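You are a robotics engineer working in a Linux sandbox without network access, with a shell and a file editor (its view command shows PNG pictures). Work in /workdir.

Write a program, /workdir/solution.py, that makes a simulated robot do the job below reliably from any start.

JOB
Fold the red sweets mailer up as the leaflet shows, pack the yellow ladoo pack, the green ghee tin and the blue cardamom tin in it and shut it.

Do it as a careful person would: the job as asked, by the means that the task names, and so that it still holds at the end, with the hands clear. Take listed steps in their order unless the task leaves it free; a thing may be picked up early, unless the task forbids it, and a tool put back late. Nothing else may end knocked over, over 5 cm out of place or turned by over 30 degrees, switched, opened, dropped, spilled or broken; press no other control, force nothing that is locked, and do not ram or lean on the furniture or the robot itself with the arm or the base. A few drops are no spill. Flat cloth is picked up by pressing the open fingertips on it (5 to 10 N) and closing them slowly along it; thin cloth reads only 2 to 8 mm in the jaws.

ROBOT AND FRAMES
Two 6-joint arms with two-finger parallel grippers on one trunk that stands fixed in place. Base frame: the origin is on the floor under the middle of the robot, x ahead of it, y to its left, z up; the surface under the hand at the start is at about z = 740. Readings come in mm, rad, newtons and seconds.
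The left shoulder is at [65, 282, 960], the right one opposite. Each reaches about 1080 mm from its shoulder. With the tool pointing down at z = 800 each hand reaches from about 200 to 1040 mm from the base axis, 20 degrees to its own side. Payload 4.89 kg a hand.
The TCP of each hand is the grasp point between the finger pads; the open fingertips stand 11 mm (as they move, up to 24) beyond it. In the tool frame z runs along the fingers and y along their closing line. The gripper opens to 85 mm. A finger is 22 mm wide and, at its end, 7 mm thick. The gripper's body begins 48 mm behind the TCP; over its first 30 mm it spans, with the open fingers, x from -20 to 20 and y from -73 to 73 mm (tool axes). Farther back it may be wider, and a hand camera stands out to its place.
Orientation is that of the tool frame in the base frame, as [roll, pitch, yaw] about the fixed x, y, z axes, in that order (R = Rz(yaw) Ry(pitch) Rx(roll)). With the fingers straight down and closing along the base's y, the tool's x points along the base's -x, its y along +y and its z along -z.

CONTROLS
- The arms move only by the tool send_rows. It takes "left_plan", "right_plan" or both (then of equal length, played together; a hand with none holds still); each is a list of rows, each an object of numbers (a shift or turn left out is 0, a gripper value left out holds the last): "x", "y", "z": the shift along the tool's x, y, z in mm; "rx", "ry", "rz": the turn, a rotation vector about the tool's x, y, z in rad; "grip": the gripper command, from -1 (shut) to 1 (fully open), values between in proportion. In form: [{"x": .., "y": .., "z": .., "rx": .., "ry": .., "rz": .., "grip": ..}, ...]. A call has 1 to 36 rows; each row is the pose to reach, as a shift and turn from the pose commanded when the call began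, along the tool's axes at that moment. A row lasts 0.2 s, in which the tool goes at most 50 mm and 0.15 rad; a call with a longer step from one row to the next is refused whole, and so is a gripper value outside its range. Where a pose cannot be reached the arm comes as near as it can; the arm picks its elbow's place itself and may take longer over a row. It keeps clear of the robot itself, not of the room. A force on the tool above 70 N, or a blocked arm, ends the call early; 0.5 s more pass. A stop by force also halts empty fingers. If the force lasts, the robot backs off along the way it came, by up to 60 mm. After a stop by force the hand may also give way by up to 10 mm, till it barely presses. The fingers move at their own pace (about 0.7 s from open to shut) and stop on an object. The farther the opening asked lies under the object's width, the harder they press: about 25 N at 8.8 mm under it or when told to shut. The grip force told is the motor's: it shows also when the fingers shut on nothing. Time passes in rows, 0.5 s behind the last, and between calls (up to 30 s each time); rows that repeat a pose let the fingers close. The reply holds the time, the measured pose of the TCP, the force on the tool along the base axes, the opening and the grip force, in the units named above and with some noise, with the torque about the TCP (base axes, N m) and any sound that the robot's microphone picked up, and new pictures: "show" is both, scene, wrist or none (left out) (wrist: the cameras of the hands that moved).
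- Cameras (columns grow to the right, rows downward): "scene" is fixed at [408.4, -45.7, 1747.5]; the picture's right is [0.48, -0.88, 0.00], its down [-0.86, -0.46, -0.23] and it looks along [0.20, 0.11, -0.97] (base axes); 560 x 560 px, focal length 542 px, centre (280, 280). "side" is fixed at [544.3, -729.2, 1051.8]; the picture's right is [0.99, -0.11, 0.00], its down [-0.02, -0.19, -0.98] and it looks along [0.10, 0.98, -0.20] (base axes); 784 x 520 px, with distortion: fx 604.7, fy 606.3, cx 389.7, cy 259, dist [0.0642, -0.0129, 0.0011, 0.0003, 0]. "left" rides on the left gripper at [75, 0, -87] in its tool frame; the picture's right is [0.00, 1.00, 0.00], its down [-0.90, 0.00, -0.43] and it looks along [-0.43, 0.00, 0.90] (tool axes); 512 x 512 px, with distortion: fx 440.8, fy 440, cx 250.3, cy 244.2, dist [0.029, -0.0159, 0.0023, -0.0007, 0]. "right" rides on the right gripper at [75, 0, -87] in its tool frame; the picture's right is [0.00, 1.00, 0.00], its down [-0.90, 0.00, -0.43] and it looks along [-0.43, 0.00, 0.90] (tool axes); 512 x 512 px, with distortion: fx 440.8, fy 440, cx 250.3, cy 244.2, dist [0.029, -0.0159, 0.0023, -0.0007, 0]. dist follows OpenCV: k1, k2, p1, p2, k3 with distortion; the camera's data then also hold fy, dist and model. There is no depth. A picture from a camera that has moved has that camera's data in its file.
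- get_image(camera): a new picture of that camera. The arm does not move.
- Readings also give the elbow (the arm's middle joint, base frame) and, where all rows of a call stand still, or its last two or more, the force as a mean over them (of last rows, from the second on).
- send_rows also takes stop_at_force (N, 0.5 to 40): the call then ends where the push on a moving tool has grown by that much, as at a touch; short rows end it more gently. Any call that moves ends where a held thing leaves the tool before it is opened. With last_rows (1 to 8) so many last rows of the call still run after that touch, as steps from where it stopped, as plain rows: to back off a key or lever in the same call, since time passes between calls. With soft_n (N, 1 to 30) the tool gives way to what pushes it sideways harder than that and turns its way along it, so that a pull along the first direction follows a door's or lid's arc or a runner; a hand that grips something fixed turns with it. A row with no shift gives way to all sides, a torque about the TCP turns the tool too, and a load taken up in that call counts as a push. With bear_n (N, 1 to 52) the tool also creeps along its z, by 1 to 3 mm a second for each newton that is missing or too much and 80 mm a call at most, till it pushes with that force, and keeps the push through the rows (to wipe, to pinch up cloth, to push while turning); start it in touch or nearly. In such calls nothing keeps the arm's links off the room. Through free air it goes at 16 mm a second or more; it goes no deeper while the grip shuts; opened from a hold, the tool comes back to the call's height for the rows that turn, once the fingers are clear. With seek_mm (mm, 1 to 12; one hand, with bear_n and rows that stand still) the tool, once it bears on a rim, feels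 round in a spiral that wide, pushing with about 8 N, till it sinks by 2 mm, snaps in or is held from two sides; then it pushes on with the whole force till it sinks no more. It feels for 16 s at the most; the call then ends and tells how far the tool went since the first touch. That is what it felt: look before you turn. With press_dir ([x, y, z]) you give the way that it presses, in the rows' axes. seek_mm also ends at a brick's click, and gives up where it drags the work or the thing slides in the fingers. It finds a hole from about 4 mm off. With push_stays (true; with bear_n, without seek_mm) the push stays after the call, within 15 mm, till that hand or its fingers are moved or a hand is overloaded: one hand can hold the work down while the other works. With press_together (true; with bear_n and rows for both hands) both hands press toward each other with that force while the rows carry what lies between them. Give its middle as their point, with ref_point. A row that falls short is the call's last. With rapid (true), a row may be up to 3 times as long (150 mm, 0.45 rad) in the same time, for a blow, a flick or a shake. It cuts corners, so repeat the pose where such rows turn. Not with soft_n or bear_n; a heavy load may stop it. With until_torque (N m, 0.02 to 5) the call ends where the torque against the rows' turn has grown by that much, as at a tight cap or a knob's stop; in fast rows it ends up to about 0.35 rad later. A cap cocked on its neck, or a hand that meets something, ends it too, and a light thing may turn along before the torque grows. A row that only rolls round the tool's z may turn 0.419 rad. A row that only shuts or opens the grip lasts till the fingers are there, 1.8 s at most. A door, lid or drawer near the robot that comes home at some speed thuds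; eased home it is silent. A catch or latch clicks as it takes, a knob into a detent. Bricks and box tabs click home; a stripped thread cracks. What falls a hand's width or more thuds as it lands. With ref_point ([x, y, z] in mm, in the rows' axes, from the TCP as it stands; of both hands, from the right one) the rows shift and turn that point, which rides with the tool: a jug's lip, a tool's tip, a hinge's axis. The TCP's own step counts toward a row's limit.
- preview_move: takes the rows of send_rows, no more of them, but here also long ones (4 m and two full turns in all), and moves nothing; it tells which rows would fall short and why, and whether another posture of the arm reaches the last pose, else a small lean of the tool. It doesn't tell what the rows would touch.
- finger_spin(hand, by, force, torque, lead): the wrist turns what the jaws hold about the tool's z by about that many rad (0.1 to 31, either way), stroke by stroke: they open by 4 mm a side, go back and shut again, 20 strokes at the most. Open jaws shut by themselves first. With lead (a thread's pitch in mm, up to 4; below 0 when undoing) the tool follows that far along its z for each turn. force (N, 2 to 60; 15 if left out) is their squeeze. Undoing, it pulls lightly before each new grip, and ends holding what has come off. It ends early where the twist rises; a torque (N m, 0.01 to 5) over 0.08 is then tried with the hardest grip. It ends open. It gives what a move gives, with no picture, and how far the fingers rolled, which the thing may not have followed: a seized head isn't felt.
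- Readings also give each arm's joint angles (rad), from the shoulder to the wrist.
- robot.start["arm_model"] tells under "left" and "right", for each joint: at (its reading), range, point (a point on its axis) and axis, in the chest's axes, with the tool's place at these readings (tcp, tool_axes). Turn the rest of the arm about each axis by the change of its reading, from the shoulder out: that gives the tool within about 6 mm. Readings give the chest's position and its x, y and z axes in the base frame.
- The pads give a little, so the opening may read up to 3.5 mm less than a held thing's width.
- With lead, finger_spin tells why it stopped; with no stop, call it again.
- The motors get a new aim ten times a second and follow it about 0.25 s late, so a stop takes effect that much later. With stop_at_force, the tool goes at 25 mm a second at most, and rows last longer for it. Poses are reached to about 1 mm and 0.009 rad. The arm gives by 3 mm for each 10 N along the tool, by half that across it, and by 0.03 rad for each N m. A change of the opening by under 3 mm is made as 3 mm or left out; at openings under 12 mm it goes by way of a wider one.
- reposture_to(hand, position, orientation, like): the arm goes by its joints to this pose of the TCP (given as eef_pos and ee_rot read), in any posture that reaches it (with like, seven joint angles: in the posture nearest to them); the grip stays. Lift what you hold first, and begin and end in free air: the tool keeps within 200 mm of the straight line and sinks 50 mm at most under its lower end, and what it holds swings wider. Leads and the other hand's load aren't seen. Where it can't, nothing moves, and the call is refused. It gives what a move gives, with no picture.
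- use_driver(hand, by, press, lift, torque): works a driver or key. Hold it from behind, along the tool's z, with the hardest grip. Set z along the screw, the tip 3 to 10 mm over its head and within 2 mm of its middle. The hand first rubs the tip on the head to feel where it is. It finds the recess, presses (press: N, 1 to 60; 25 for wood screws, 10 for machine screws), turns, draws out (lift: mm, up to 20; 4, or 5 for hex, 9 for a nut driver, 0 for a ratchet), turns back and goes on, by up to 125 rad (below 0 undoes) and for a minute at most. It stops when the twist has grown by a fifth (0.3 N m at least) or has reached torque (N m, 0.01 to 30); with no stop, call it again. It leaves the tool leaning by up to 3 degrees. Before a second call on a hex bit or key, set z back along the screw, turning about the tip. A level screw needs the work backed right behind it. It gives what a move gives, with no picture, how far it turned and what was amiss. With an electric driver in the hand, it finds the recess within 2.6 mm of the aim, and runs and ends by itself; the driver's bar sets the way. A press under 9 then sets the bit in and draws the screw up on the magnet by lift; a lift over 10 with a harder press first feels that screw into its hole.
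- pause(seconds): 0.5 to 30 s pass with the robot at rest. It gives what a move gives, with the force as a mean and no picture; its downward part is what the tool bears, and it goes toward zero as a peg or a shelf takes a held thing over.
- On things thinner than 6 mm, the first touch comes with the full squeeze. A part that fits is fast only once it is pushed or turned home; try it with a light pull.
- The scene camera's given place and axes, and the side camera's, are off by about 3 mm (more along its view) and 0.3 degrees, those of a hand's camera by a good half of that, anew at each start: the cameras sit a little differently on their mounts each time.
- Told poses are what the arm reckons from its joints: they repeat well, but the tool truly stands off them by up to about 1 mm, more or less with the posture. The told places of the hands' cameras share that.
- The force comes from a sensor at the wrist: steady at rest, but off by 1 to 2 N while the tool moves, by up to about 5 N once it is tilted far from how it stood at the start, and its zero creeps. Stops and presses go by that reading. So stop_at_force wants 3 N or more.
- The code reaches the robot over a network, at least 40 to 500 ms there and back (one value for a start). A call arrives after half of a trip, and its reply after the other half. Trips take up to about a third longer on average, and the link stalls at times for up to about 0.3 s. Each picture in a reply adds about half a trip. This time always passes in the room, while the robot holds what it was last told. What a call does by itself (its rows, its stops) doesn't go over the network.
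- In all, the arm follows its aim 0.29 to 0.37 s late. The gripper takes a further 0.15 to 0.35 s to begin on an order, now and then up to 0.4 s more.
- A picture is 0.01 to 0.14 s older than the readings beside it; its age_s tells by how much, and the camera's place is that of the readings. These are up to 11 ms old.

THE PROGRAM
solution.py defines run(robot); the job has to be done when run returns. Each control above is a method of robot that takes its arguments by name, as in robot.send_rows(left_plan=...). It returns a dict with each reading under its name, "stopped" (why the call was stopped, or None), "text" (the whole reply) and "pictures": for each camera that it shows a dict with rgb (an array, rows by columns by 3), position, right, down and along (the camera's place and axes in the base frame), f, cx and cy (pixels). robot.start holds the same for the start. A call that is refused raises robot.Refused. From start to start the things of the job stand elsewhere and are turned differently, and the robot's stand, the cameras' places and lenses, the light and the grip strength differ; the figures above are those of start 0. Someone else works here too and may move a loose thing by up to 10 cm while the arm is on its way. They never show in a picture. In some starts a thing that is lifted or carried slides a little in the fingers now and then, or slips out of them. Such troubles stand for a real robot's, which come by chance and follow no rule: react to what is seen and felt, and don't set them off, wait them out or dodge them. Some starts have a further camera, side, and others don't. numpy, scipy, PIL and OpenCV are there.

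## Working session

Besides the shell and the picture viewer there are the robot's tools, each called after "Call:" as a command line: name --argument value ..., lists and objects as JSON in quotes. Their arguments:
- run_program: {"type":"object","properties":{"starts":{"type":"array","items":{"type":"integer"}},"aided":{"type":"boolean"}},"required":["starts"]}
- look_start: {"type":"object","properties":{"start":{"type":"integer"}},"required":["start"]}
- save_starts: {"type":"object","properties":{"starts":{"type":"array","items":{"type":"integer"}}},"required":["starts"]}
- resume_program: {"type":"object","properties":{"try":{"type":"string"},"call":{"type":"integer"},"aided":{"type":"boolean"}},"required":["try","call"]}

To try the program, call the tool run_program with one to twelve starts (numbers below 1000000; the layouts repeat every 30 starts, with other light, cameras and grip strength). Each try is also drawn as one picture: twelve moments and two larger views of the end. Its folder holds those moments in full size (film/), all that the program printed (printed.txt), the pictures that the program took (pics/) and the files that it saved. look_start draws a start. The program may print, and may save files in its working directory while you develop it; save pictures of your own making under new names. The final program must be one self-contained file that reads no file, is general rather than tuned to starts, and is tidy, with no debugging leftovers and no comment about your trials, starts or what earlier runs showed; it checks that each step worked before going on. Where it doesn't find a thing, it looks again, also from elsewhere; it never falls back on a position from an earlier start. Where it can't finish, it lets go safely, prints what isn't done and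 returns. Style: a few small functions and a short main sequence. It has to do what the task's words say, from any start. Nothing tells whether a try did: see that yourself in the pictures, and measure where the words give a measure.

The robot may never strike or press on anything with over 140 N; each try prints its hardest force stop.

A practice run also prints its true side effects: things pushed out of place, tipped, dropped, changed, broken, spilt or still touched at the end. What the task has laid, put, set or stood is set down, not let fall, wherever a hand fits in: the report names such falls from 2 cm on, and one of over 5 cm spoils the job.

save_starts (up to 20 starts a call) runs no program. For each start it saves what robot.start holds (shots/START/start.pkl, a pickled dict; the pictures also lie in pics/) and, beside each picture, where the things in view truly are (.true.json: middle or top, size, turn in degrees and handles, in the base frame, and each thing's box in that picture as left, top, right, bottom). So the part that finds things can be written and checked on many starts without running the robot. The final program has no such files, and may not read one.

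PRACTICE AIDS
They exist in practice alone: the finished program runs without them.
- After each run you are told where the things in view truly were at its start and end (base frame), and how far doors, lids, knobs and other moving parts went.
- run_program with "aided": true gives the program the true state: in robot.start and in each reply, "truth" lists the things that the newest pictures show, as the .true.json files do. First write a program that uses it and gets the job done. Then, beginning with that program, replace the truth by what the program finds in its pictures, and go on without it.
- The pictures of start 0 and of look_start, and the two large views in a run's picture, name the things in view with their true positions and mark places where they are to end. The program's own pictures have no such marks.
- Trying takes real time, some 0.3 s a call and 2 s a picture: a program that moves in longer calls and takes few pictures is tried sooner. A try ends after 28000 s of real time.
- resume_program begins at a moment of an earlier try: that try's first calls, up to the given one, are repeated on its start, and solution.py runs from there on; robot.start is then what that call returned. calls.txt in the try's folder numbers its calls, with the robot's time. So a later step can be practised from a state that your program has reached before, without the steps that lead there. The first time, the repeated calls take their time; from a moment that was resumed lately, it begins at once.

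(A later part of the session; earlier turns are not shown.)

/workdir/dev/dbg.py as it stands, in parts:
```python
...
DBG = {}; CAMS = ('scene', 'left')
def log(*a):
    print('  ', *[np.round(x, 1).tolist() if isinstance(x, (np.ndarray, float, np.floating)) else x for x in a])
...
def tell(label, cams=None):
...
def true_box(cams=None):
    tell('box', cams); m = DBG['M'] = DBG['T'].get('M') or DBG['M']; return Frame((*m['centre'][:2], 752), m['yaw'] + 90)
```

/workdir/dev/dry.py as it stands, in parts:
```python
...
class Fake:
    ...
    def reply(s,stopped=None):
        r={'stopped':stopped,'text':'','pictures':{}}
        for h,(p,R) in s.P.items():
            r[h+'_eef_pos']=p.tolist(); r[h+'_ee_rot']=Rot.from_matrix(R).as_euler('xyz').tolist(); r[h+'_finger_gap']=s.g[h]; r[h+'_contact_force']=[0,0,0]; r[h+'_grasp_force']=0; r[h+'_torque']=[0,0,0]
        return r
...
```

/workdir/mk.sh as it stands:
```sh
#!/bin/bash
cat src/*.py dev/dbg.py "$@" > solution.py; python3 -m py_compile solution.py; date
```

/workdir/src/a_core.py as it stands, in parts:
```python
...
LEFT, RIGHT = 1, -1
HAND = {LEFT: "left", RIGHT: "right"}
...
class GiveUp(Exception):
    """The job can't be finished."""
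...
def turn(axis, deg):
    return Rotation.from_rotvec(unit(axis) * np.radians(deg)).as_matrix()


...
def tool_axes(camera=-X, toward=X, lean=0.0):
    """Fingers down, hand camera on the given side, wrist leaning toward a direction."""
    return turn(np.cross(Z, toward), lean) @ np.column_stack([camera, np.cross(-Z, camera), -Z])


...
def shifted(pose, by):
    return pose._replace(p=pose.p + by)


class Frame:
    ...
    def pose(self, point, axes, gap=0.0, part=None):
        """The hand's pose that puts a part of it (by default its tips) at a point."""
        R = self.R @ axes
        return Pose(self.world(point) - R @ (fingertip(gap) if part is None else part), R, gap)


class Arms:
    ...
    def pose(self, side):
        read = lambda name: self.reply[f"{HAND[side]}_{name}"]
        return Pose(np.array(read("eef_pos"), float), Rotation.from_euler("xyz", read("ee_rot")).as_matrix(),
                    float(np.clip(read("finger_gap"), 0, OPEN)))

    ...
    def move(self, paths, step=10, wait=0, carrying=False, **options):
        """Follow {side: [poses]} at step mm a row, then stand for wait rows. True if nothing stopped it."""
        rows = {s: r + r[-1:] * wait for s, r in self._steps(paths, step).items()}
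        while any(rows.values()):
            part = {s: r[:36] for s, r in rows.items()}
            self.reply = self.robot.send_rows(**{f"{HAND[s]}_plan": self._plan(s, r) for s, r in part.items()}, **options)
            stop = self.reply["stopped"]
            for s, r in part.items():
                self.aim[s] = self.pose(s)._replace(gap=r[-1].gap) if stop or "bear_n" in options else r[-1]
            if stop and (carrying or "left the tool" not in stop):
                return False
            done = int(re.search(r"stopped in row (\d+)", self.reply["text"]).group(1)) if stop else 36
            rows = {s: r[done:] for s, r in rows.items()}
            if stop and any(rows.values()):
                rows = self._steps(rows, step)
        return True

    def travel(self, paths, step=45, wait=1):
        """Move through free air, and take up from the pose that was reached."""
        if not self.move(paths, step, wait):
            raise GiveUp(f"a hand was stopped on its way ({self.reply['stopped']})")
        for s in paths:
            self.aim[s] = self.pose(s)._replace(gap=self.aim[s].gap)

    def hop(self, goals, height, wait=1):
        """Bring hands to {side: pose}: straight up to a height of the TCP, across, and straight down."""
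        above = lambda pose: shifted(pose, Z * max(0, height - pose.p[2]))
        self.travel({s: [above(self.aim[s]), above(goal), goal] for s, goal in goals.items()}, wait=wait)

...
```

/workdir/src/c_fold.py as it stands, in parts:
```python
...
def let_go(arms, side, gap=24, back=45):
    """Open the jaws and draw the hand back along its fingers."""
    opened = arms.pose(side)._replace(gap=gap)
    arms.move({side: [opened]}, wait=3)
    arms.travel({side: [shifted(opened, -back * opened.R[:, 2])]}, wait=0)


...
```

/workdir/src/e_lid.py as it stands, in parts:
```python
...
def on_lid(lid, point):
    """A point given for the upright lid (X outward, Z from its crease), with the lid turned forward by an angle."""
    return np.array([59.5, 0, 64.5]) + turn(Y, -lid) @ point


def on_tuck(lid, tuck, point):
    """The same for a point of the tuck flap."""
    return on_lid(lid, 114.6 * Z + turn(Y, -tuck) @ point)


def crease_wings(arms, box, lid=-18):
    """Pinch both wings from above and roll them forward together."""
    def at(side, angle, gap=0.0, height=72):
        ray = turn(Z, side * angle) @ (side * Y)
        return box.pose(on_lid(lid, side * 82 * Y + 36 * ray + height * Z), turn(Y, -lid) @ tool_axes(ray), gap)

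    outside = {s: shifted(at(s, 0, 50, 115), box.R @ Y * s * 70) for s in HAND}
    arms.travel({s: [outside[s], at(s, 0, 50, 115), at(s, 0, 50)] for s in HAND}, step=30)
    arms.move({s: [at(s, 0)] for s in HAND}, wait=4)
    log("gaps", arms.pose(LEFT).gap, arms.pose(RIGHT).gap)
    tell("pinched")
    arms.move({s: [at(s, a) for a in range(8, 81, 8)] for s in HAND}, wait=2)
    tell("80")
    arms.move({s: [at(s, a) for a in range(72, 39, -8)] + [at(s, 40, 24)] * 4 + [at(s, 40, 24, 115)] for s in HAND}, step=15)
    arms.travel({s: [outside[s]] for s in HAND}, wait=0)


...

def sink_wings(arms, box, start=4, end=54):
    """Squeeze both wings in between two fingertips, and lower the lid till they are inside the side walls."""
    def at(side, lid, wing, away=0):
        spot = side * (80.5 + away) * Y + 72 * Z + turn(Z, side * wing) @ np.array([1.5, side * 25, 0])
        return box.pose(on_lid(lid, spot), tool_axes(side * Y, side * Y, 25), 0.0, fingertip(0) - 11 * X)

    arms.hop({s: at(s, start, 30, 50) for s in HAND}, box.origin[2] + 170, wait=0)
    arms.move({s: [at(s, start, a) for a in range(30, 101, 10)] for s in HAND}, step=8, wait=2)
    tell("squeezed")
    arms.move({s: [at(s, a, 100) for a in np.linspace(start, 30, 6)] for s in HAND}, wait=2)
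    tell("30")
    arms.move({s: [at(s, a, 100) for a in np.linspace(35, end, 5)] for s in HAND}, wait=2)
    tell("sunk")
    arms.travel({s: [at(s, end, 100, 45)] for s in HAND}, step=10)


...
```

```bash
cd /workdir && cat dev/dbg.py dev/m1.py dev/m2.py dev/dry.py dev/arm.py dev/cam.py mont.py rect.py
```

```text
# ---- debug
import os
DBG = {}; CAMS = ('scene', 'left')
def log(*a):
    print('  ', *[np.round(x, 1).tolist() if isinstance(x, (np.ndarray, float, np.floating)) else x for x in a])
def truth(r):
    return {t['name'].replace('red sweets mailer', 'M').strip(): t for t in r.get('truth', [])}
class Spy:
    def __init__(s, robot): s.r = robot; s.n = 0; s.start = robot.start; s.Refused = getattr(robot, 'Refused', Exception)
    def __getattr__(s, name):
        f = getattr(s.r, name)
        def g(**k):
            r = f(**k); s.n += 1
            extra = [l for l in r.get('text', '').split('\n') if l and not l.startswith(('t:', 'left_', 'right_', 'chest', 'left joints', 'right joints', 'truth', 'stops so far'))]
            if extra and name != 'get_image' and not (len(extra) == 1 and 'as much as was asked' in extra[0]): print(f'   msg[{s.n}]:', ' | '.join(extra)[:260])
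            if 'passed its limit' in str(r.get('stopped')): raise GiveUp('force stop')
            return r
        return g
def tell(label, cams=None):
    arms = DBG['arms']
    if DBG.get('quiet'): return print(f'[{arms.robot.n}] {label}')
    T = {}
    for c in cams or CAMS: T.update(truth(arms.robot.get_image(camera=c)))
    DBG['T'] = T
    ang = ' '.join(f"{''.join(w[0] for w in n.split()[1:]) if n != 'M lid' else 'lid'}={t['now']:.0f}" for n, t in sorted(T.items()) if 'now' in t and abs(t['now']) > 1.5)
    if DBG.get('only'): ang = ' '.join(a for a in ang.split() if a.split('=')[0] in DBG['only'])
    m = T.get('M', {})
    hs = ' '.join(f"{HAND[h][0].upper()}{np.round(arms.force(h), 0).astype(int).tolist()}" for h in HAND).replace(', ', ',')
    print(f"[{arms.robot.n}] {label}: M{[int(v) for v in m.get('centre', [])]} y{m.get('yaw')} t{m.get('tilt')} {ang} | {hs}".replace(', ', ','))
def begin(robot, first=0):
    arms = Arms(Spy(robot)); arms.robot.n = first; DBG['arms'] = arms; return arms
def true_box(cams=None):
    tell('box', cams); m = DBG['M'] = DBG['T'].get('M') or DBG['M']; return Frame((*m['centre'][:2], 752), m['yaw'] + 90)


def run(robot):
    arms = begin(robot); box = DBG.get('box') or true_box()
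    retire(arms, box, LEFT, RIGHT)
    hold(arms, box, LEFT, (35, 14), 28); tell('held')
    fold_over(arms, box, FRONT_WALL, 142); box = DBG.get('box') or true_box()
    fold_front_ear(arms, box, RIGHT); tell('rest')
    fold_over(arms, box, BACK_EAR[RIGHT], 170); tell('rest')
    retire(arms, box, LEFT, RIGHT)
    hold(arms, box, RIGHT, (30, -25), 20)
    fold_front_ear(arms, box, LEFT); tell('rest')
    fold_over(arms, box, BACK_EAR[LEFT], 170); tell('rest')
    retire(arms, box, LEFT)
    hold(arms, box, RIGHT, (-8, -30), 15)
    raise_back_wall(arms, box); tell('held')
    tilt_lid_back(arms, box, RIGHT); tell('rest')
    fold_over(arms, box, SIDE_WALL[RIGHT], 88); tell('rest')
    roll_wall(arms, box, RIGHT)
    retire(arms, box, RIGHT); tell('end', ('scene', 'side', 'right'))


def run(robot):
    globals()['CAMS'] = ('scene', 'side'); DBG['only'] = ('lid', 'llw', 'rlw', 'tf', 'fw', 'bw')
    arms = begin(robot, 327); box = true_box()
    crease_wings(arms, box); box = true_box()
    hold(arms, box, LEFT, (-25, 81), 30, 20, 71)
    crease_tuck(arms, box); retire(arms, box, LEFT, RIGHT); box = true_box()
    sink_wings(arms, box); box = true_box()
    tuck_in(arms, box)
    retire(arms, box, LEFT, RIGHT)
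    tell('end', ('scene', 'side', 'left', 'right'))
"""dry run: python3 -m dev.dry x y  (box origin)"""
import sys, pickle, numpy as np, traceback
from scipy.spatial.transform import Rotation as Rot
from dev.arm import *
import solution as S
class Fake:
    Refused=Exception
    def __init__(s):
        s.start=pickle.load(open('shots/0/start.pkl','rb'))
        s.P={h:(np.array(s.start[h+'_eef_pos']),Rot.from_euler('xyz',s.start[h+'_ee_rot']).as_matrix()) for h in ('left','right')}
        s.q={h:home(h) for h in s.P}; s.g={h:85. for h in s.P}; s.t=0; s.worst={}
    def reply(s,stopped=None):
        r={'stopped':stopped,'text':'','pictures':{}}
        for h,(p,R) in s.P.items():
            r[h+'_eef_pos']=p.tolist(); r[h+'_ee_rot']=Rot.from_matrix(R).as_euler('xyz').tolist(); r[h+'_finger_gap']=s.g[h]; r[h+'_contact_force']=[0,0,0]; r[h+'_grasp_force']=0; r[h+'_torque']=[0,0,0]
        return r
    def get_image(s,camera): return s.reply()
    def send_rows(s,left_plan=None,right_plan=None,**k):
        pl={h:p for h,p in (('left',left_plan),('right',right_plan)) if p}; P0=dict(s.P); n=len(next(iter(pl.values())))
        who=[f for f in traceback.extract_stack() if f.filename.endswith('solution.py')]
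        who=[f for f in who if f.name not in('move','travel','hop','touch','bear','g','lean_on')]
        key='>'.join(f'{f.name}' for f in who[1:])+':%d'%who[0].lineno
        if 'stop_at_force' in k: n=max(1,n//2)
        for i in range(n):
            for h,p in pl.items():
                r=p[i]; p0,R0=P0[h]
                new=(p0+R0@[r['x'],r['y'],r['z']],R0@Rot.from_rotvec([r['rx'],r['ry'],r['rz']]).as_matrix())
                assert np.linalg.norm(new[0]-s.P[h][0])<50.01 and Rot.from_matrix(new[1]@s.P[h][1].T).magnitude()<0.1501
                s.P[h]=new; s.g[h]=(r['grip']+1)*42.5
                q,e=ik(h,*new,s.q[h])
                if e<0.3: s.q[h]=q
                s.note(key,'reach'+h[0],-e*300,'')
            sp={h:spheres(h,s.q[h],s.g[h]) for h in s.P}
            c=clearance(sp['left'],sp['right']); s.note(key,'arms',c[0],c[1]+'/'+c[2])
            for h in pl:
                c=selfclear(sp[h]); s.note(key,'self'+h[0],c[0],c[1]+'/'+c[2])
                pts=[x for x in sp[h] if x[0] not in('base','shoulder','upper')]
                d=min((np.hypot(max(0,x[1][0]-205),max(0,x[1][2]-800))-x[2],x[0]) for x in pts); s.note(key,'plate'+h[0],d[0],d[1])
                d=min((np.hypot(x[1][0]-60,x[1][1])-x[2]-20,x[0]) for x in pts); s.note(key,'pole'+h[0],d[0],d[1])
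                d=min(((s.leaf+0.577*(x[1][2]-740)-x[1][0])*0.866-x[2],x[0]) for x in pts); s.note(key,'leaflet'+h[0],d[0],d[1])
        s.t+=0.2*n+0.8
        return s.reply('force' if 'stop_at_force' in k else None)
    def note(s,key,kind,v,what):
        w=s.worst.setdefault(key,{})
        if kind not in w or v<w[kind][0]: w[kind]=(v,what)
def dry(x,y,fn=None):
    f=Fake(); f.leaf=x+345; S.DBG.update(quiet=True,box=S.Frame((x,y,752),0)); S.log=lambda *a:None; S.tell=lambda *a,**k:None; S.Arms.lean_on=lambda self,side,direction,force,idle,first,**k:(self.move({side:[S.shifted(self.aim[side],first*direction)]},wait=8),force)[1]
    (fn or S.run)(f)
    print('box',x,y,'time %.0f'%f.t)
    for k,w in f.worst.items():
        bad={a:(round(v[0]),v[1]) for a,v in w.items() if v[0]<(-1 if a.startswith('reach') else 25)}
        if bad: print('  ',k,bad)
if __name__=='__main__':
    a=list(map(float,sys.argv[1:]))
    for i in range(0,len(a),2): dry(a[i],a[i+1])
import pickle, numpy as np
from scipy.spatial.transform import Rotation as Rot
M = pickle.load(open('/workdir/shots/0/start.pkl','rb'))['arm_model']
J = [0,1,3,4,5,6]
def fk(h,q):
    m=M[h]; R=np.eye(3); t=np.zeros(3); pts=[]; axs=[]
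    for k,j in enumerate(J):
        p=np.array(m['point'][j]); a=np.array(m['axis'][j]); a/=np.linalg.norm(a)
        pts.append(R@p+t+[0,0,960]); axs.append(R@a)
        Q=Rot.from_rotvec(a*(q[k]-m['at'][j])).as_matrix()
        t=t+R@(p-Q@p); R=R@Q
    return R@np.array(m['tcp'])+t+[0,0,960], R@np.array(m['tool_axes']).T, np.array(pts), np.array(axs)
def home(h): return np.array([M[h]['at'][j] for j in J])
def ik(h,p,R,q=None):
    q=home(h) if q is None else q.copy(); lim=np.array([M[h]['range'][j] for j in J])
    for i in range(200):
        p0,R0,pts,axs=fk(h,q)
        e=np.r_[(p-p0)/300,Rot.from_matrix(R@R0.T).as_rotvec()]
        if np.linalg.norm(e)<1e-4: break
        Jm=np.array([np.r_[np.cross(a,p0-c)/300,a] for c,a in zip(pts,axs)]).T
        d=np.linalg.solve(Jm.T@Jm+1e-3*np.eye(6),Jm.T@e); d*=min(1,0.2/np.abs(d).max())
        q=np.clip(q+d,lim[:,0],lim[:,1])
    return q,np.linalg.norm(e)
def spheres(h,q,gap=0):
    p,R,c,a=fk(h,q); s=1 if h=='left' else -1; lat=a[1]*s; out=[]
    def cap(n,A,B,r):
        for t in np.linspace(0,1,max(2,int(np.linalg.norm(B-A)/20))): out.append((n,A+(B-A)*t,r))
    cap('base',c[0]-[0,0,160],c[0],65); cap('shoulder',c[0],c[1],60)
    cap('upper',c[1],c[2]-lat*130,56); cap('elbow',c[2]-lat*130,c[2],58); cap('fore',c[2],c[3],42)
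    cap('w1',c[3],c[4],42); W=c[5]+(c[5]-p)/np.linalg.norm(c[5]-p)*100
    cap('w2',c[4]+(c[4]-W)*0.15,W,42); cap('w3',W+(W-c[5])*0.15,p-R[:,2]*110,42)
    cap('cam',p+R@[45,0,-120],p+R@[84,0,-100],20); cap('box',p+R@[-42,0,-110],p+R@[-42,0,-95],20)
    for y in (1,-1):
        w=55 if gap>40 else 45
        cap('link',p+R@[0,y*w,-70],p+R@[0,y*(55 if gap>40 else 12),-25],20); cap('tip',p+R@[0,y*(gap/2+3),-20],p+R@[0,y*(gap/2+3),5 if gap>40 else 14],11)
    return out
def clearance(A,B):
    a=np.array([s[1] for s in A]);b=np.array([s[1] for s in B])
    d=np.linalg.norm(a[:,None]-b[None],axis=2)-np.array([s[2] for s in A])[:,None]-np.array([s[2] for s in B])[None]
    i,j=np.unravel_index(d.argmin(),d.shape); return round(float(d[i,j])),A[i][0],B[j][0]
def selfclear(S):
    return clearance([s for s in S if s[0] in('base','shoulder','upper')],[s for s in S if s[0] in('w1','w2','w3','cam','box','link','tip')])
import numpy as np
def project(cam,X):
    d=X-np.array(cam['position'])
    x=d@np.array(cam['right']);y=d@np.array(cam['down']);z=d@np.array(cam['along'])
    x=x/z;y=y/z
    if 'dist' in cam:
        k1,k2,p1,p2,k3=cam['dist'];r2=x*x+y*y;g=1+k1*r2+k2*r2**2+k3*r2**3
        x,y=x*g+2*p1*x*y+p2*(r2+2*x*x),y*g+p1*(r2+2*y*y)+2*p2*x*y
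    return cam['f']*x+cam['cx'],cam.get('fy',cam['f'])*y+cam['cy']
import sys
from PIL import Image, ImageDraw
def mont(files,out,cols=3,scale=1.0):
    ims=[Image.open(f).convert('RGB') for f in files]
    ims=[i.resize((int(i.width*scale),int(i.height*scale)),Image.LANCZOS) for i in ims]
    w=max(i.width for i in ims);h=max(i.height for i in ims)
    cols=min(cols,len(ims))
    W=Image.new('RGB',(w*cols,h*((len(ims)+cols-1)//cols)))
    for k,i in enumerate(ims):
        ImageDraw.Draw(i).text((3,3),files[k].split('/')[-1],fill=(0,255,255))
        W.paste(i,((k%cols)*w,(k//cols)*h))
    W.save(out)
if __name__=='__main__':
    mont(sys.argv[4:],sys.argv[1],int(sys.argv[2]),float(sys.argv[3]))
import json,numpy as np,cv2
from PIL import Image
P='runs/003_start0/pics/'
def crop(f,box,s=3):
    i=Image.open(P+f).crop(box).rotate(180); i=i.resize((480,480),Image.LANCZOS); return Image.eval(i,lambda v:min(255,int(v*1.5)))
c=[crop('014_right.png',(235,285,385,435)),crop('014_right.png',(90,285,240,435)),crop('009_right.png',(228,280,378,430)),crop('009_right.png',(85,280,235,430)),crop('016_right.png',(228,288,402,462)),crop('013_right.png',(228,288,402,462)),crop('010_right.png',(226,288,400,462)),crop('013_right.png',(290,120,510,340))]
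W=Image.new('RGB',(480*4,960))
for k,i in enumerate(c): W.paste(i,((k%4)*480,(k//4)*480))
W.save('v/a.png')
def project(cam,X):
    d=X-np.array(cam['position'])
    x=d@np.array(cam['right']);y=d@np.array(cam['down']);z=d@np.array(cam['along'])
    x=x/z;y=y/z
    if 'dist' in cam:
        k1,k2,p1,p2,k3=cam['dist'];r2=x*x+y*y;g=1+k1*r2+k2*r2**2+k3*r2**3
        x,y=x*g+2*p1*x*y+p2*(r2+2*x*x),y*g+p1*(r2+2*y*y)+2*p2*x*y
    return cam['f']*x+cam['cx'],cam.get('fy',cam['f'])*y+cam['cy']
S=3
a=np.radians(1.0)
u,v=np.meshgrid(np.arange(250,-250,-1/S),np.arange(310,-140,-1/S))
X=np.stack([600+v*np.cos(a)-u*np.sin(a),219+v*np.sin(a)+u*np.cos(a),0*u+755],-1)
out=np.zeros(u.shape+(3,),np.uint8)
for f in ['008_left','001_left','002_left','003_left','005_left','006_left']:
    cam=json.load(open(P+f+'.json'));im=np.array(Image.open(P+f+'.png').convert('RGB'))
    x,y=project(cam,X)
    o=cv2.remap(im,x.astype('f4'),y.astype('f4'),cv2.INTER_CUBIC)
    m=(x>0)&(x<511)&(y>0)&(y<511)&((y<305)|((x>105)&(x<395)))
    if f=='003_left': m&=(u>0)&(v<122)
    if f=='005_left': m&=(u<0)&(v<122)
    if f=='006_left': m&=(v>122)
    out[m]=o[m]
for g in range(-240,250,20):
    x=int((250-g)*S); cv2.line(out,(x,0),(x,12),(0,255,255),1); cv2.putText(out,str(g),(x-12,24),0,0.4,(0,255,255))
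for g in range(-140,310,20):
    y=int((310-g)*S); cv2.line(out,(0,y),(12,y),(0,255,255),1); cv2.putText(out,str(g),(14,y+4),0,0.4,(0,255,255))
Image.fromarray(out).save('v/b.png')
r=out.astype(int); m=((r[...,0]>1.7*r[...,1])&(r[...,0]>70)&(r[...,2]>0.7*r[...,1])).astype('u1')
cs,_=cv2.findContours(m,cv2.RETR_LIST,cv2.CHAIN_APPROX_NONE)
for c in sorted(cs,key=cv2.contourArea)[::-1][:6]:
    p=cv2.approxPolyDP(c,2.0,True)[:,0]
    print([(round(310-y/S,1),round(250-x/S,1)) for x,y in p.tolist()])
```

View /workdir/start0/pics/000_scene.png

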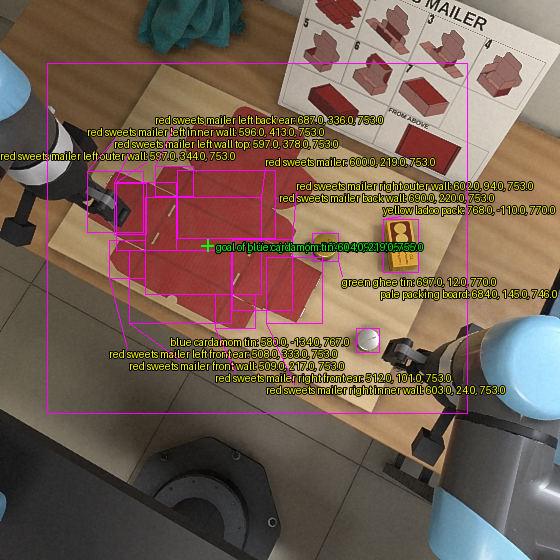

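```bash
cd /workdir && ls runs/037_start0 runs/037_start0/pics | head -80 && cat runs/037_start0/printed.txt | head -60; ls runs/036_start0/pics | tail -12
```

```text
runs/037_start0:
calls.txt
film
film.png
pics
printed.txt
solution.py

runs/037_start0/pics:
385_right.json
385_right.png
386_scene.json
386_scene.png
387_side.json
387_side.png
390_scene.json
390_scene.png
391_side.json
391_side.png
393_scene.json
393_scene.png
394_side.json
394_side.png
397_scene.json
397_scene.png
398_side.json
398_side.png
406_scene.json
406_scene.png
407_side.json
407_side.png
409_scene.json
409_scene.png
410_side.json
410_side.png
412_scene.json
412_scene.png
413_side.json
413_side.png
417_scene.json
417_scene.png
418_side.json
418_side.png
421_scene.json
421_scene.png
422_side.json
422_side.png
424_scene.json
424_scene.png
425_side.json
425_side.png
427_scene.json
427_scene.png
428_side.json
428_side.png
430_scene.json
430_scene.png
431_side.json
431_side.png
434_scene.json
434_scene.png
435_side.json
435_side.png
437_scene.json
437_scene.png
438_side.json
438_side.png
440_scene.json
440_scene.png
441_side.json
441_side.png
443_scene.json
443_scene.png
444_side.json
444_side.png
446_scene.json
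446_scene.png
447_side.json
447_side.png
449_scene.json
[329] box: M[609,217,753] y-84.0 t0 lid=-21 | L[0,0,1] R[0,0,-1]
   msg[330]: right hand out of reach, approached as far as the arm can: row 5 (row 5: joint 3 at its end (1 is at the shoulder); short by 8.0 mm and 0.0 rad)
   msg[331]: right hand out of reach, approached as far as the arm can: row 7 (row 7: joint 3 at its end (1 is at the shoulder); short by 10.0 mm and 0.0 rad)
   gaps 0.0 0.0
[333] pinched: M[593,204,753] y-81.0 t0 llw=-6 lid=-38 | L[2,2,10] R[0,1,-1]
[336] 80: M[591,199,753] y-79.0 t0 bw=90 lid=-23 | L[0,0,1] R[0,0,-1]
   msg[337]: right hand out of reach, approached as far as the arm can: row 12 (row 12: joint 3 at its end (1 is at the shoulder); short by 15.0 mm and 0.0 rad)
[340] box: M[594,202,753] y-81.0 t0 lid=-22 | L[-1,-1,1] R[-1,0,-1]
   msg[345]: right hand out of reach, approached as far as the arm can: row 2 (row 2: joint 3 at its end (1 is at the shoulder); short by 10.0 mm and 0.0 rad)
   msg[346]: right hand out of reach, approached as far as the arm can: row 1 (row 1: joint 3 at its end (1 is at the shoulder); short by 10.0 mm and 0.0 rad)
   gap 0.0
[349] pinched: M[594,202,753] y-81.0 t0 bw=89 fw=90 lid=-22 | L[-2,0,21] R[-1,0,-2]
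[352] 108: M[594,202,753] y-81.0 t0 bw=89 fw=90 lid=-22 | L[-2,0,20] R[-1,-1,2]
[355] forward: M[594,202,753] y-81.0 t0 bw=89 fw=90 lid=-22 | L[-2,0,21] R[-1,-1,1]
[360] box: M[594,202,753] y-81.0 t0 lid=-22 | L[0,0,0] R[-1,0,-1]
[364] squeezed: M[594,202,753] y-81.0 t0 lid=-22 | L[0,0,2] R[-1,0,-1]
[367] 30: M[594,202,753] y-81.0 t0 bw=89 lid=-22 | L[0,0,2] R[0,0,0]
[370] sunk: M[594,202,753] y-81.0 t0 fw=90 lid=-22 | L[0,0,2] R[0,0,0]
[373] box: M[594,202,753] y-81.0 t0 fw=90 lid=-22 | L[-1,0,2] R[-1,1,-1]
[377] lid 54: M[594,202,753] y-81.0 t0 bw=89 fw=90 lid=-22 | L[0,0,2] R[0,1,0]
[380] tuck 114: M[594,202,753] y-81.0 t0 bw=89 fw=90 lid=-22 | L[0,0,2] R[-1,0,0]
[383] 69: M[594,202,753] y-81.0 t0 bw=89 fw=90 lid=-22 | L[0,0,2] R[-1,0,1]
[386] R off: M[594,202,753] y-81.0 t0 bw=89 fw=90 lid=-22 | L[0,0,3] R[0,-1,-1]
[389] 87: M[594,202,753] y-81.0 t0 bw=89 fw=90 lid=-22 | L[0,0,3] R[0,-1,-1]
[392] home: M[594,202,753] y-81.0 t0 bw=89 fw=90 lid=-22 | L[0,0,2] R[0,-1,-1]
[397] end: M[594,202,753] y-81.0 t0 lid=-22 | L[0,-1,1] R[-2,0,-1]
371_right.json
371_right.png
377_scene.json
377_scene.png
379_scene.json
379_scene.png
380_side.json
380_side.png
381_left.json
381_left.png
382_right.json
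382_right.png
```

```bash
cd /workdir && python3 mont.py v/a.png 2 1.0 runs/037_start0/pics/386_scene.png runs/037_start0/pics/387_side.png runs/037_start0/pics/390_scene.png runs/037_start0/pics/391_side.png
```

```text
(no output)
```

View /workdir/v/a.png

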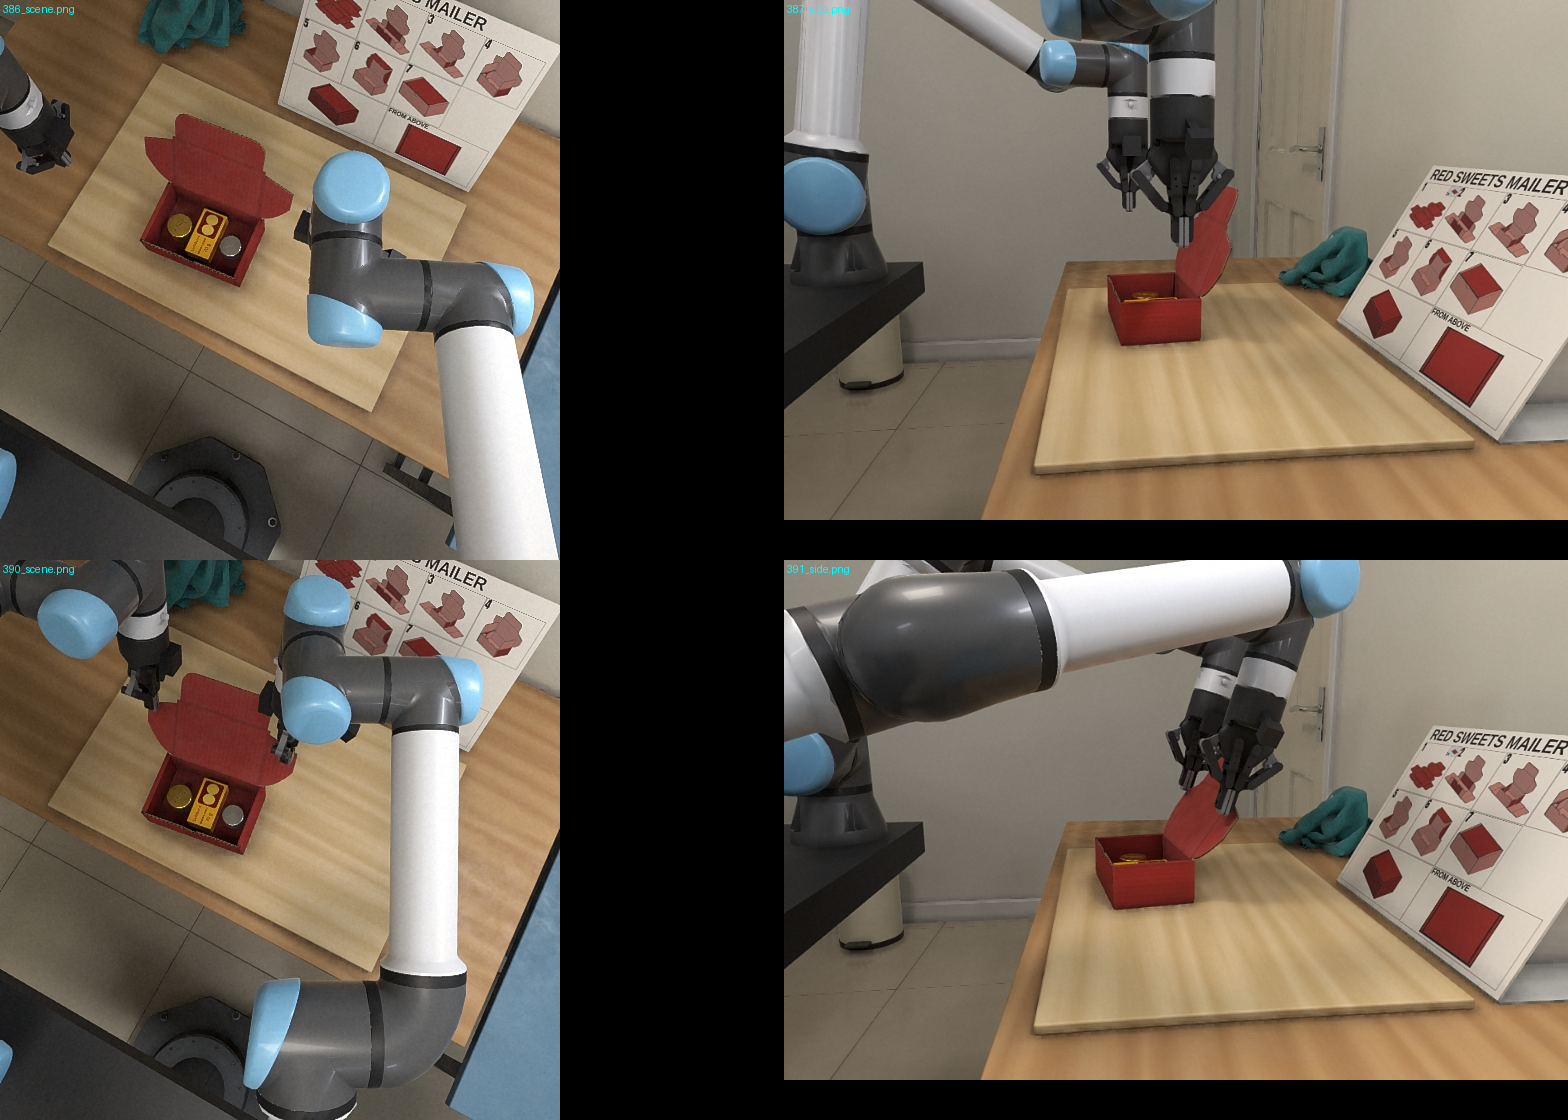

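```bash
cd /workdir && sed -n 326,340p runs/037_start0/calls.txt | cut -c1-220; python3 - <<'E'
import json,glob,numpy as np
for s in range(30):
    T={}
    for f in glob.glob(f'shots/{s}/pics/*.true.json'):
        d=json.load(open(f))
        for t in (d if isinstance(d,list) else d.get('things',d)): T[t['name']]=t
    b=T.get('pale packing board'); m=T.get('red sweets mailer')
    g=lambda n:([int(v) for v in T[n]['centre']], T[n].get('yaw'), T[n].get('tilt')) if n in T else None
    print(s,'board',g('pale packing board')[:2],'M',g('red sweets mailer'),'| L',g('yellow ladoo pack'),'G',g('green ghee tin'),'C',g('blue cardamom tin'),'shirt',(g('teal t-shirt') or [None])[0], 'side' if glob.glob(f'shots/{s}/pics/*side.png') else '')
E
```

```text
326 446.7 s get_image
327 446.9 s get_image
328 447.0 s get_image
329 447.2 s get_image
330 449.1 s send_rows
331 451.2 s send_rows
332 451.3 s get_image
333 451.4 s get_image
334 454.6 s send_rows
335 454.9 s get_image
336 455.0 s get_image
337 458.8 s send_rows
338 460.6 s send_rows
339 460.7 s get_image
340 460.8 s get_image
0 board ([684, 145, 746], -89.0) M ([600, 219, 753], -89.0, 0) | L ([768, -110, 770], 34.0, 0) G ([697, 12, 770], 160.0, 0) C ([580, -134, 767], -45.0, 0) shirt None side
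1 board ([545, 159, 746], -90.0) M ([537, 248, 753], -150.0, 0) | L ([626, -101, 770], 171.0, 0) G ([472, -160, 770], 9.0, 0) C ([402, 13, 767], 16.0, 0) shirt None sideTraceback (most recent call last):
  File "<stdin>", line 9, in <module>
TypeError: 'NoneType' object is not subscriptable
```

```bash
cd /workdir && python3 - <<'E'
import json,glob,numpy as np
for s in range(30):
    T={}
    for f in glob.glob(f'shots/{s}/pics/*.true.json'):
        d=json.load(open(f))
        for t in (d if isinstance(d,list) else d.get('things',d)): T[t['name']]=t
    g=lambda n:(*[int(v) for v in T[n]['centre'][:2]], int(T[n].get('yaw',0)), T[n].get('tilt')) if n in T else None
    print(s,'B',g('pale packing board'),'M',g('red sweets mailer'),'| L',g('yellow ladoo pack'),'G',g('green ghee tin'),'C',g('blue cardamom tin'),'T',g('teal t-shirt'), 'side' if glob.glob(f'shots/{s}/pics/*side.png') else '')
E
python3 mont.py v/a.png 6 0.5 $(for s in $(seq 0 29); do ls shots/$s/pics/*scene.png; done)
```

```text
0 B (684, 145, -89, 0) M (600, 219, -89, 0) | L (768, -110, 34, 0) G (697, 12, 160, 0) C (580, -134, -45, 0) T None side
1 B (545, 159, -90, 0) M (537, 248, -150, 0) | L (626, -101, 171, 0) G (472, -160, 9, 0) C (402, 13, 16, 0) T None side
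2 B None M (530, 260, -82, 0) | L (688, -162, -65, 0) G (545, -219, 60, 0) C (419, -77, -25, 0) T None side
3 B (524, 150, -90, 0) M (445, 250, -107, 0) | L (559, -184, -87, 0) G (590, -48, -143, 0) C (351, -177, -26, 0) T None side
4 B None M (449, 128, -91, 0) | L (557, -266, 72, 0) G (398, -222, 42, 0) C (441, -142, 105, 0) T None side
5 B (522, 64, -90, 0) M (439, 138, -90, 0) | L (607, -160, 36, 0) G (496, -148, 122, 0) C (432, -302, 179, 87) T None side
6 B (578, 116, -90, 0) M (481, 203, -79, 0) | L (660, -119, -103, 0) G (457, -211, 139, 0) C (439, -107, 79, 0) T None side
7 B (581, 198, -91, 0) M (522, 244, -73, 0) | L (443, -63, -27, 0) G (442, -161, -164, 19) C (705, -26, 17, 0) T None side
8 B (524, 0, -90, 0) M (441, 75, -90, 0) | L (386, -351, -128, 12) G (553, -235, -85, 0) C (539, -327, 112, 0) T None side
9 B (632, 43, -90, 0) M (549, 118, -90, 0) | L (602, -255, -43, 0) G (470, -268, -84, 0) C (515, -158, -143, 0) T None side
10 B (580, 73, -92, 0) M (550, 220, -129, 0) | L (688, -159, -96, 0) G (567, -224, -115, 0) C (575, -147, 56, 0) T None side
11 B (634, 110, -91, 0) M (552, 186, -91, 0) | L (718, -103, 78, 0) G (605, -98, -152, 0) C (699, -244, -26, 31) T None side
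12 B (524, 150, -90, 0) M (441, 225, -90, 0) | L (513, -209, 41, 11) G (542, -9, 4, 0) C (381, -73, -95, 0) T (878, 490, 0, None) side
13 B None M (502, 209, -81, 0) | L (421, -193, -111, 0) G (664, -198, -169, 0) C (666, -93, -33, 0) T None side
14 B (624, 100, -90, 0) M (620, 177, 23, 0) | L (698, -202, -179, 0) G (500, -234, 7, 0) C (505, -78, -129, 0) T None side
15 B (524, 0, -90, 0) M (532, 87, 177, 0) | L (560, -316, 100, 0) G (401, -297, -107, 0) C (400, -220, 162, 0) T None side
16 B None M (521, 274, -112, 0) | L (494, -62, 170, 0) G (684, -180, -72, 0) C (439, -196, -163, 0) T (928, 490, 0, None) side
17 B (524, 150, -90, 0) M (461, 222, -105, 0) | L (599, -122, 20, 0) G (567, -208, 119, 22) C (457, -137, 71, 0) T None side
18 B None M (449, 163, -91, 0) | L (630, -81, -12, 0) G (538, -57, -171, 0) C (363, -45, -85, 0) T None side
19 B None M (510, 146, -90, 0) | L (628, -160, -167, 0) G (697, -54, 33, 0) C (515, -114, -28, 0) T (928, 440, 0, None) side
20 B (581, 148, -91, 0) M (499, 224, -91, 0) | L (641, -5, 170, 0) G (498, -206, 168, 25) C (410, -166, 100, 0) T None side
21 B (674, 128, -90, 0) M (660, 258, -35, 0) | L (737, -28, 30, 0) G (544, -75, 16, 0) C (590, 17, -123, 0) T None side
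22 B (530, 69, -91, 0) M (449, 145, -91, 0) | L (626, -216, -45, 0) G (352, -204, -100, 0) C (539, -232, -103, 0) T None side
23 B (684, 77, -90, 0) M (601, 151, -90, 0) | L (666, -247, -115, 0) G (812, -226, -20, 0) C (791, -152, -4, 0) T None side
24 B None M (503, 211, -89, 0) | L (667, -141, -66, 0) G (466, -192, 84, 0) C (479, -88, 63, 0) T (928, 490, 0, None) side
25 B (534, 163, -90, 0) M (425, 196, -90, 0) | L (633, -75, -118, 0) G (513, -193, -117, 23) C (391, -162, 63, 0) T (878, 490, 0, None) side
26 B (574, 50, -90, 0) M (491, 125, -90, 0) | L (602, -189, 64, 0) G (598, -312, 79, 19) C (491, -218, 17, 0) T (928, 391, 0, None) side
27 B None M (557, 218, -90, 0) | L (545, -213, 162, 15) G (660, -1, -69, 0) C (741, 8, 139, 0) T None side
28 B (581, 150, -90, 0) M (498, 226, -90, 0) | L (691, -29, 122, 0) G (523, -39, 141, 0) C (572, -209, -2, 87) T None side
29 B None M (542, 188, -60, 0) | L (669, -228, -128, 0) G (415, -300, -26, 0) C (530, -127, 52, 0) T None side
```

View /workdir/v/a.png

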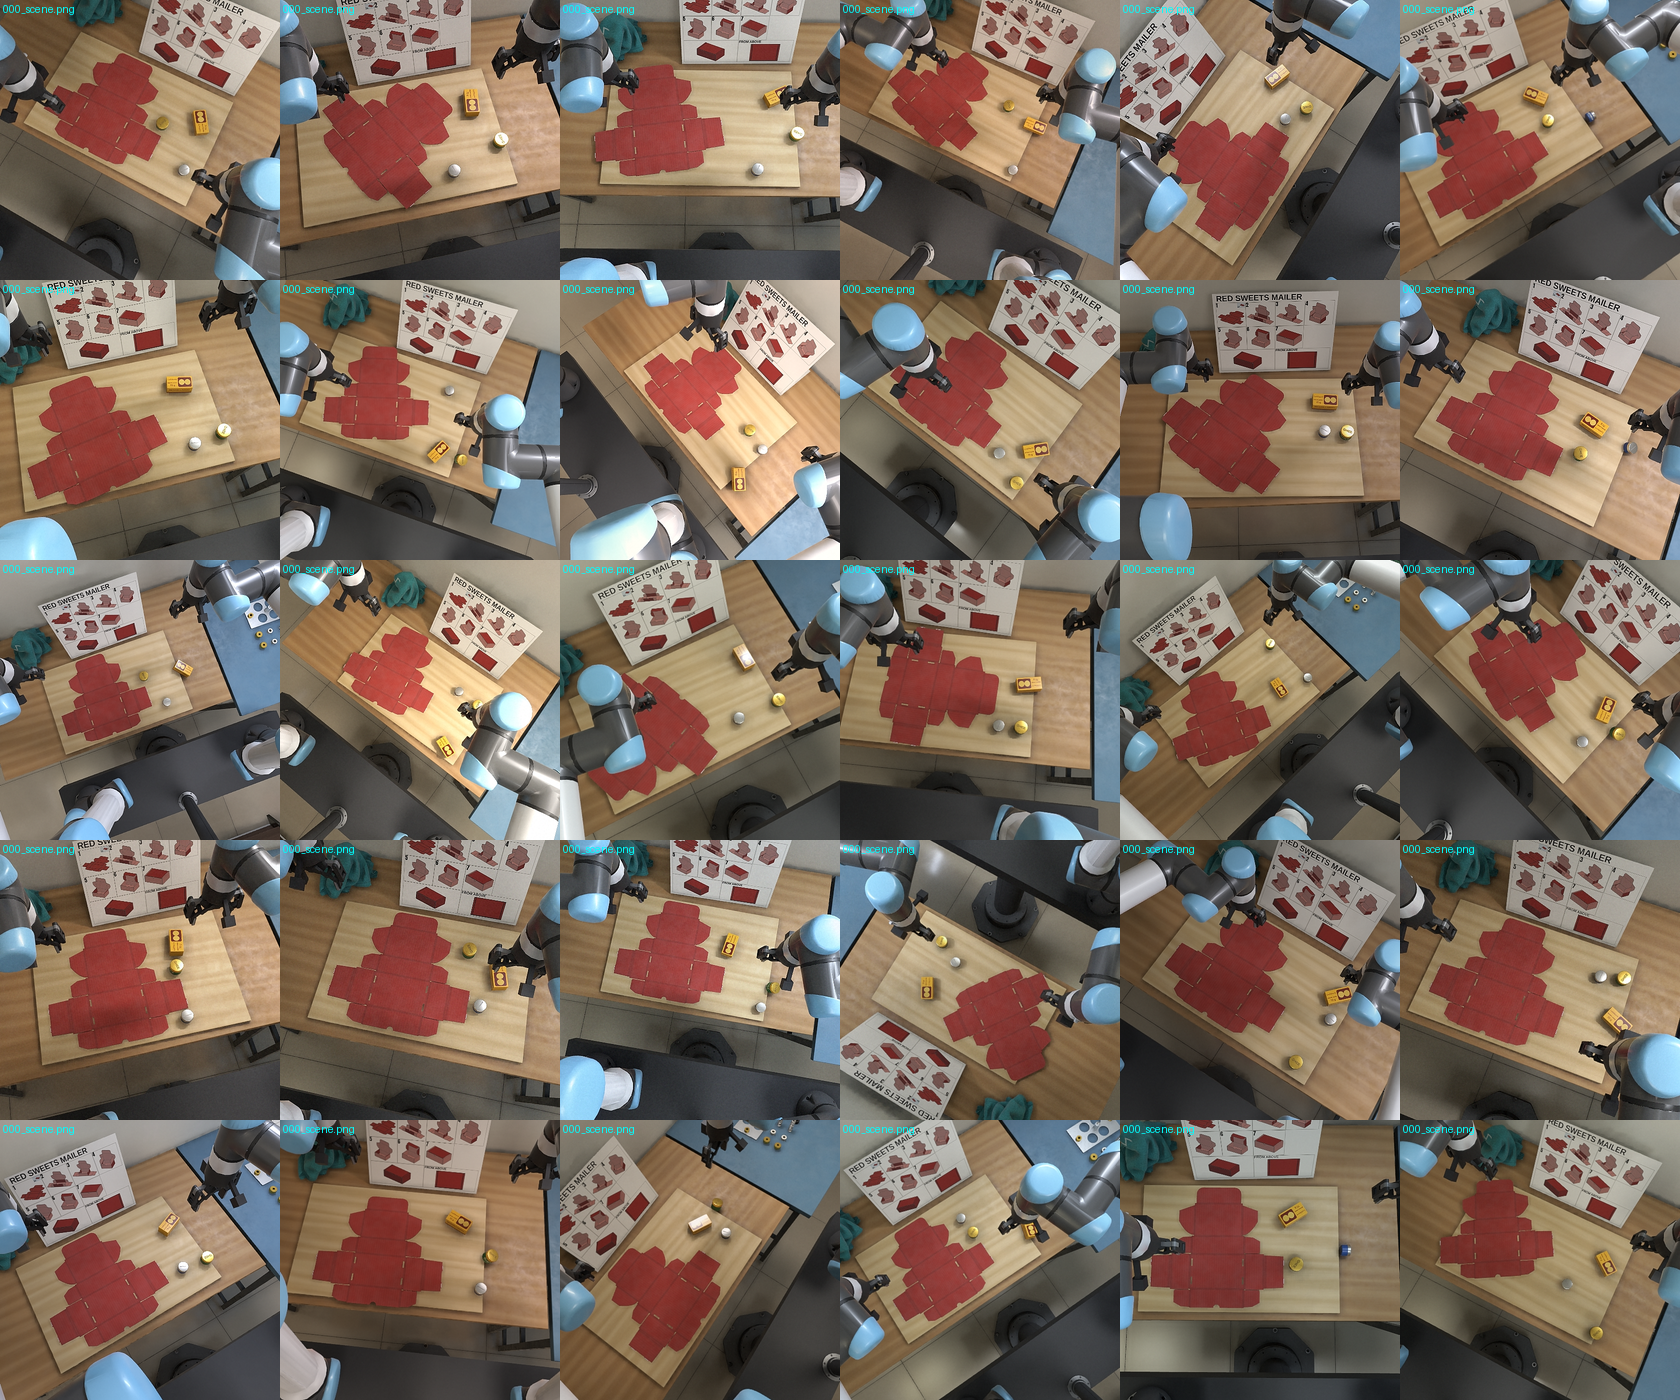

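```bash
cd /workdir
python3 - <<'E'
import re
s=open('src/a_core.py').read()
s=s.replace('''            stop = self.reply["stopped"]
            for s, r in part.items():
''','''            stop = self.reply["stopped"]
            if "out of reach" in self.reply["text"]:
                self.aim.update({s: self.pose(s) for s in part})
                raise GiveUp("a hand can't reach its place")
            for s, r in part.items():
''')
open('src/a_core.py','w').write(s)
s=open('src/e_lid.py').read()
a=s.index('def crease_wings'); b=s.index('def sink_wings')
s=s[:a]+'''def crease_wings(arms, box):
    """Pinch both wings from above, set the lid upright and roll the wings forward together."""
    def at(side, angle, gap=0.0, height=72, lid=0):
        ray = turn(Z, side * angle) @ (side * Y)
        return box.pose(on_lid(lid, side * 82 * Y + 36 * ray + height * Z), turn(Y, -lid) @ tool_axes(ray), gap)

    def astride(side, height, gap=70, back=27):
        return shifted(at(side, 0, gap, height), box.R @ X * back)

    arms.travel({s: [shifted(astride(s, 120), box.R @ Y * s * 70), astride(s, 120)] for s in HAND}, wait=0)
    arms.move({s: [astride(s, 70)] + [astride(s, 72, 16, 0)] * 3 for s in HAND}, step=12, wait=1)
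    tell("astride")
    arms.move({s: [at(s, 0)] for s in HAND}, wait=4)
    log("gaps", arms.pose(LEFT).gap, arms.pose(RIGHT).gap)
    tell("pinched")
    arms.move({s: [at(s, a) for a in range(8, 89, 8)] for s in HAND}, wait=2)
    tell("88")
    arms.move({s: [at(s, a) for a in range(80, 39, -8)] + [at(s, 40, lid=a) for a in (8, 16, 24, 16, 8)] for s in HAND}, wait=1)
    tell("back")
    arms.move({s: [at(s, 40, 24, lid=8)] * 4 + [at(s, 40, 24, 115, 8)] for s in HAND}, step=15)
    arms.travel({s: [shifted(arms.aim[s], box.R @ Y * s * 70)] for s in HAND}, wait=0)


def crease_tuck(arms, box, side=RIGHT):
    """Pinch the tuck flap and turn it forward about its crease."""
    def at(lid, tuck, gap=0.0, height=33):
        return box.pose(on_tuck(lid, tuck, side * 25 * Y + height * Z), turn(Y, -lid - tuck) @ tool_axes(side * Y), gap)

    above = at(0, 0, 80, 75)
    arms.hop({side: above}, above.p[2], wait=0)
    arms.move({side: [at(0, 0, 80)]}, step=20, wait=1)
    arms.move({side: [at(0, 0)]}, wait=4)
    log("gap", arms.pose(side).gap)
    tell("pinched")
    arms.move({side: [at(-0.25 * a, a) for a in range(9, 109, 9)]}, step=15, wait=2)
    tell("108")
    arms.move({side: [at(*angles) for angles in np.linspace((-27, 108), (22, 55), 8)] + [at(8, 55)]}, step=15, wait=1)
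    tell("forward")
    let_go(arms, side, 30, 45)


'''+s[b:]
open('src/e_lid.py','w').write(s)
E
./mk.sh dev/m2.py && python3 -m dev.dry 609 217 446 75 446 225 520 100 600 150
```

```text
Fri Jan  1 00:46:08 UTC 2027Traceback (most recent call last):
  File "<frozen runpy>", line 203, in _run_module_as_main
  File "<frozen runpy>", line 88, in _run_code
  File "/workdir/dev/dry.py", line 55, in <module>
    for i in range(0,len(a),2): dry(a[i],a[i+1])
                                ~~~^^^^^^^^^^^^^
  File "/workdir/dev/dry.py", line 48, in dry
    (fn or S.run)(f)
    ~~~~~~~~~~~~~^^^
  File "/workdir/solution.py", line 546, in run
    arms = begin(robot, 327); box = true_box()
                                    ~~~~~~~~^^
  File "/workdir/solution.py", line 541, in true_box
    tell('box', cams); m = DBG['M'] = DBG['T'].get('M') or DBG['M']; return Frame((*m['centre'][:2], 752), m['yaw'] + 90)
                                      ~~~^^^^^
KeyError: 'T'
```

```bash
cd /workdir && python3 - <<'E'
s=open('dev/dbg.py').read()
s=s.replace("def true_box(cams=None):\n","def true_box(cams=None):\n    if 'box' in DBG: return DBG['box']\n")
open('dev/dbg.py','w').write(s)
E
./mk.sh dev/m2.py && python3 -m dev.dry 609 217 446 75 446 225 520 100 600 150
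```

```text
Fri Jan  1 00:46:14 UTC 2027
box 609.0 217.0 time 79
   tuck_in:552 {'poler': (13, 'elbow')}
   retire:553 {'poler': (16, 'elbow')}
box 446.0 75.0 time 79
   crease_tuck:550 {'plater': (25, 'w2'), 'poler': (24, 'elbow')}
   crease_tuck>let_go:550 {'poler': (22, 'w2')}
   retire:550 {'poler': (22, 'w2')}
   tuck_in:552 {'poler': (-24, 'w2')}
   retire:553 {'poler': (-24, 'w2')}
box 446.0 225.0 time 79
   crease_tuck:550 {'arms': (5, 'upper/w3'), 'poler': (-21, 'elbow')}
   crease_tuck>let_go:550 {'arms': (11, 'upper/w3')}
   retire:550 {'arms': (12, 'upper/w3')}
   tuck_in:552 {'arms': (-9, 'upper/w3'), 'poler': (-7, 'elbow')}
   retire:553 {'arms': (-8, 'upper/w3')}
box 520.0 100.0 time 79
box 600.0 150.0 time 79
```

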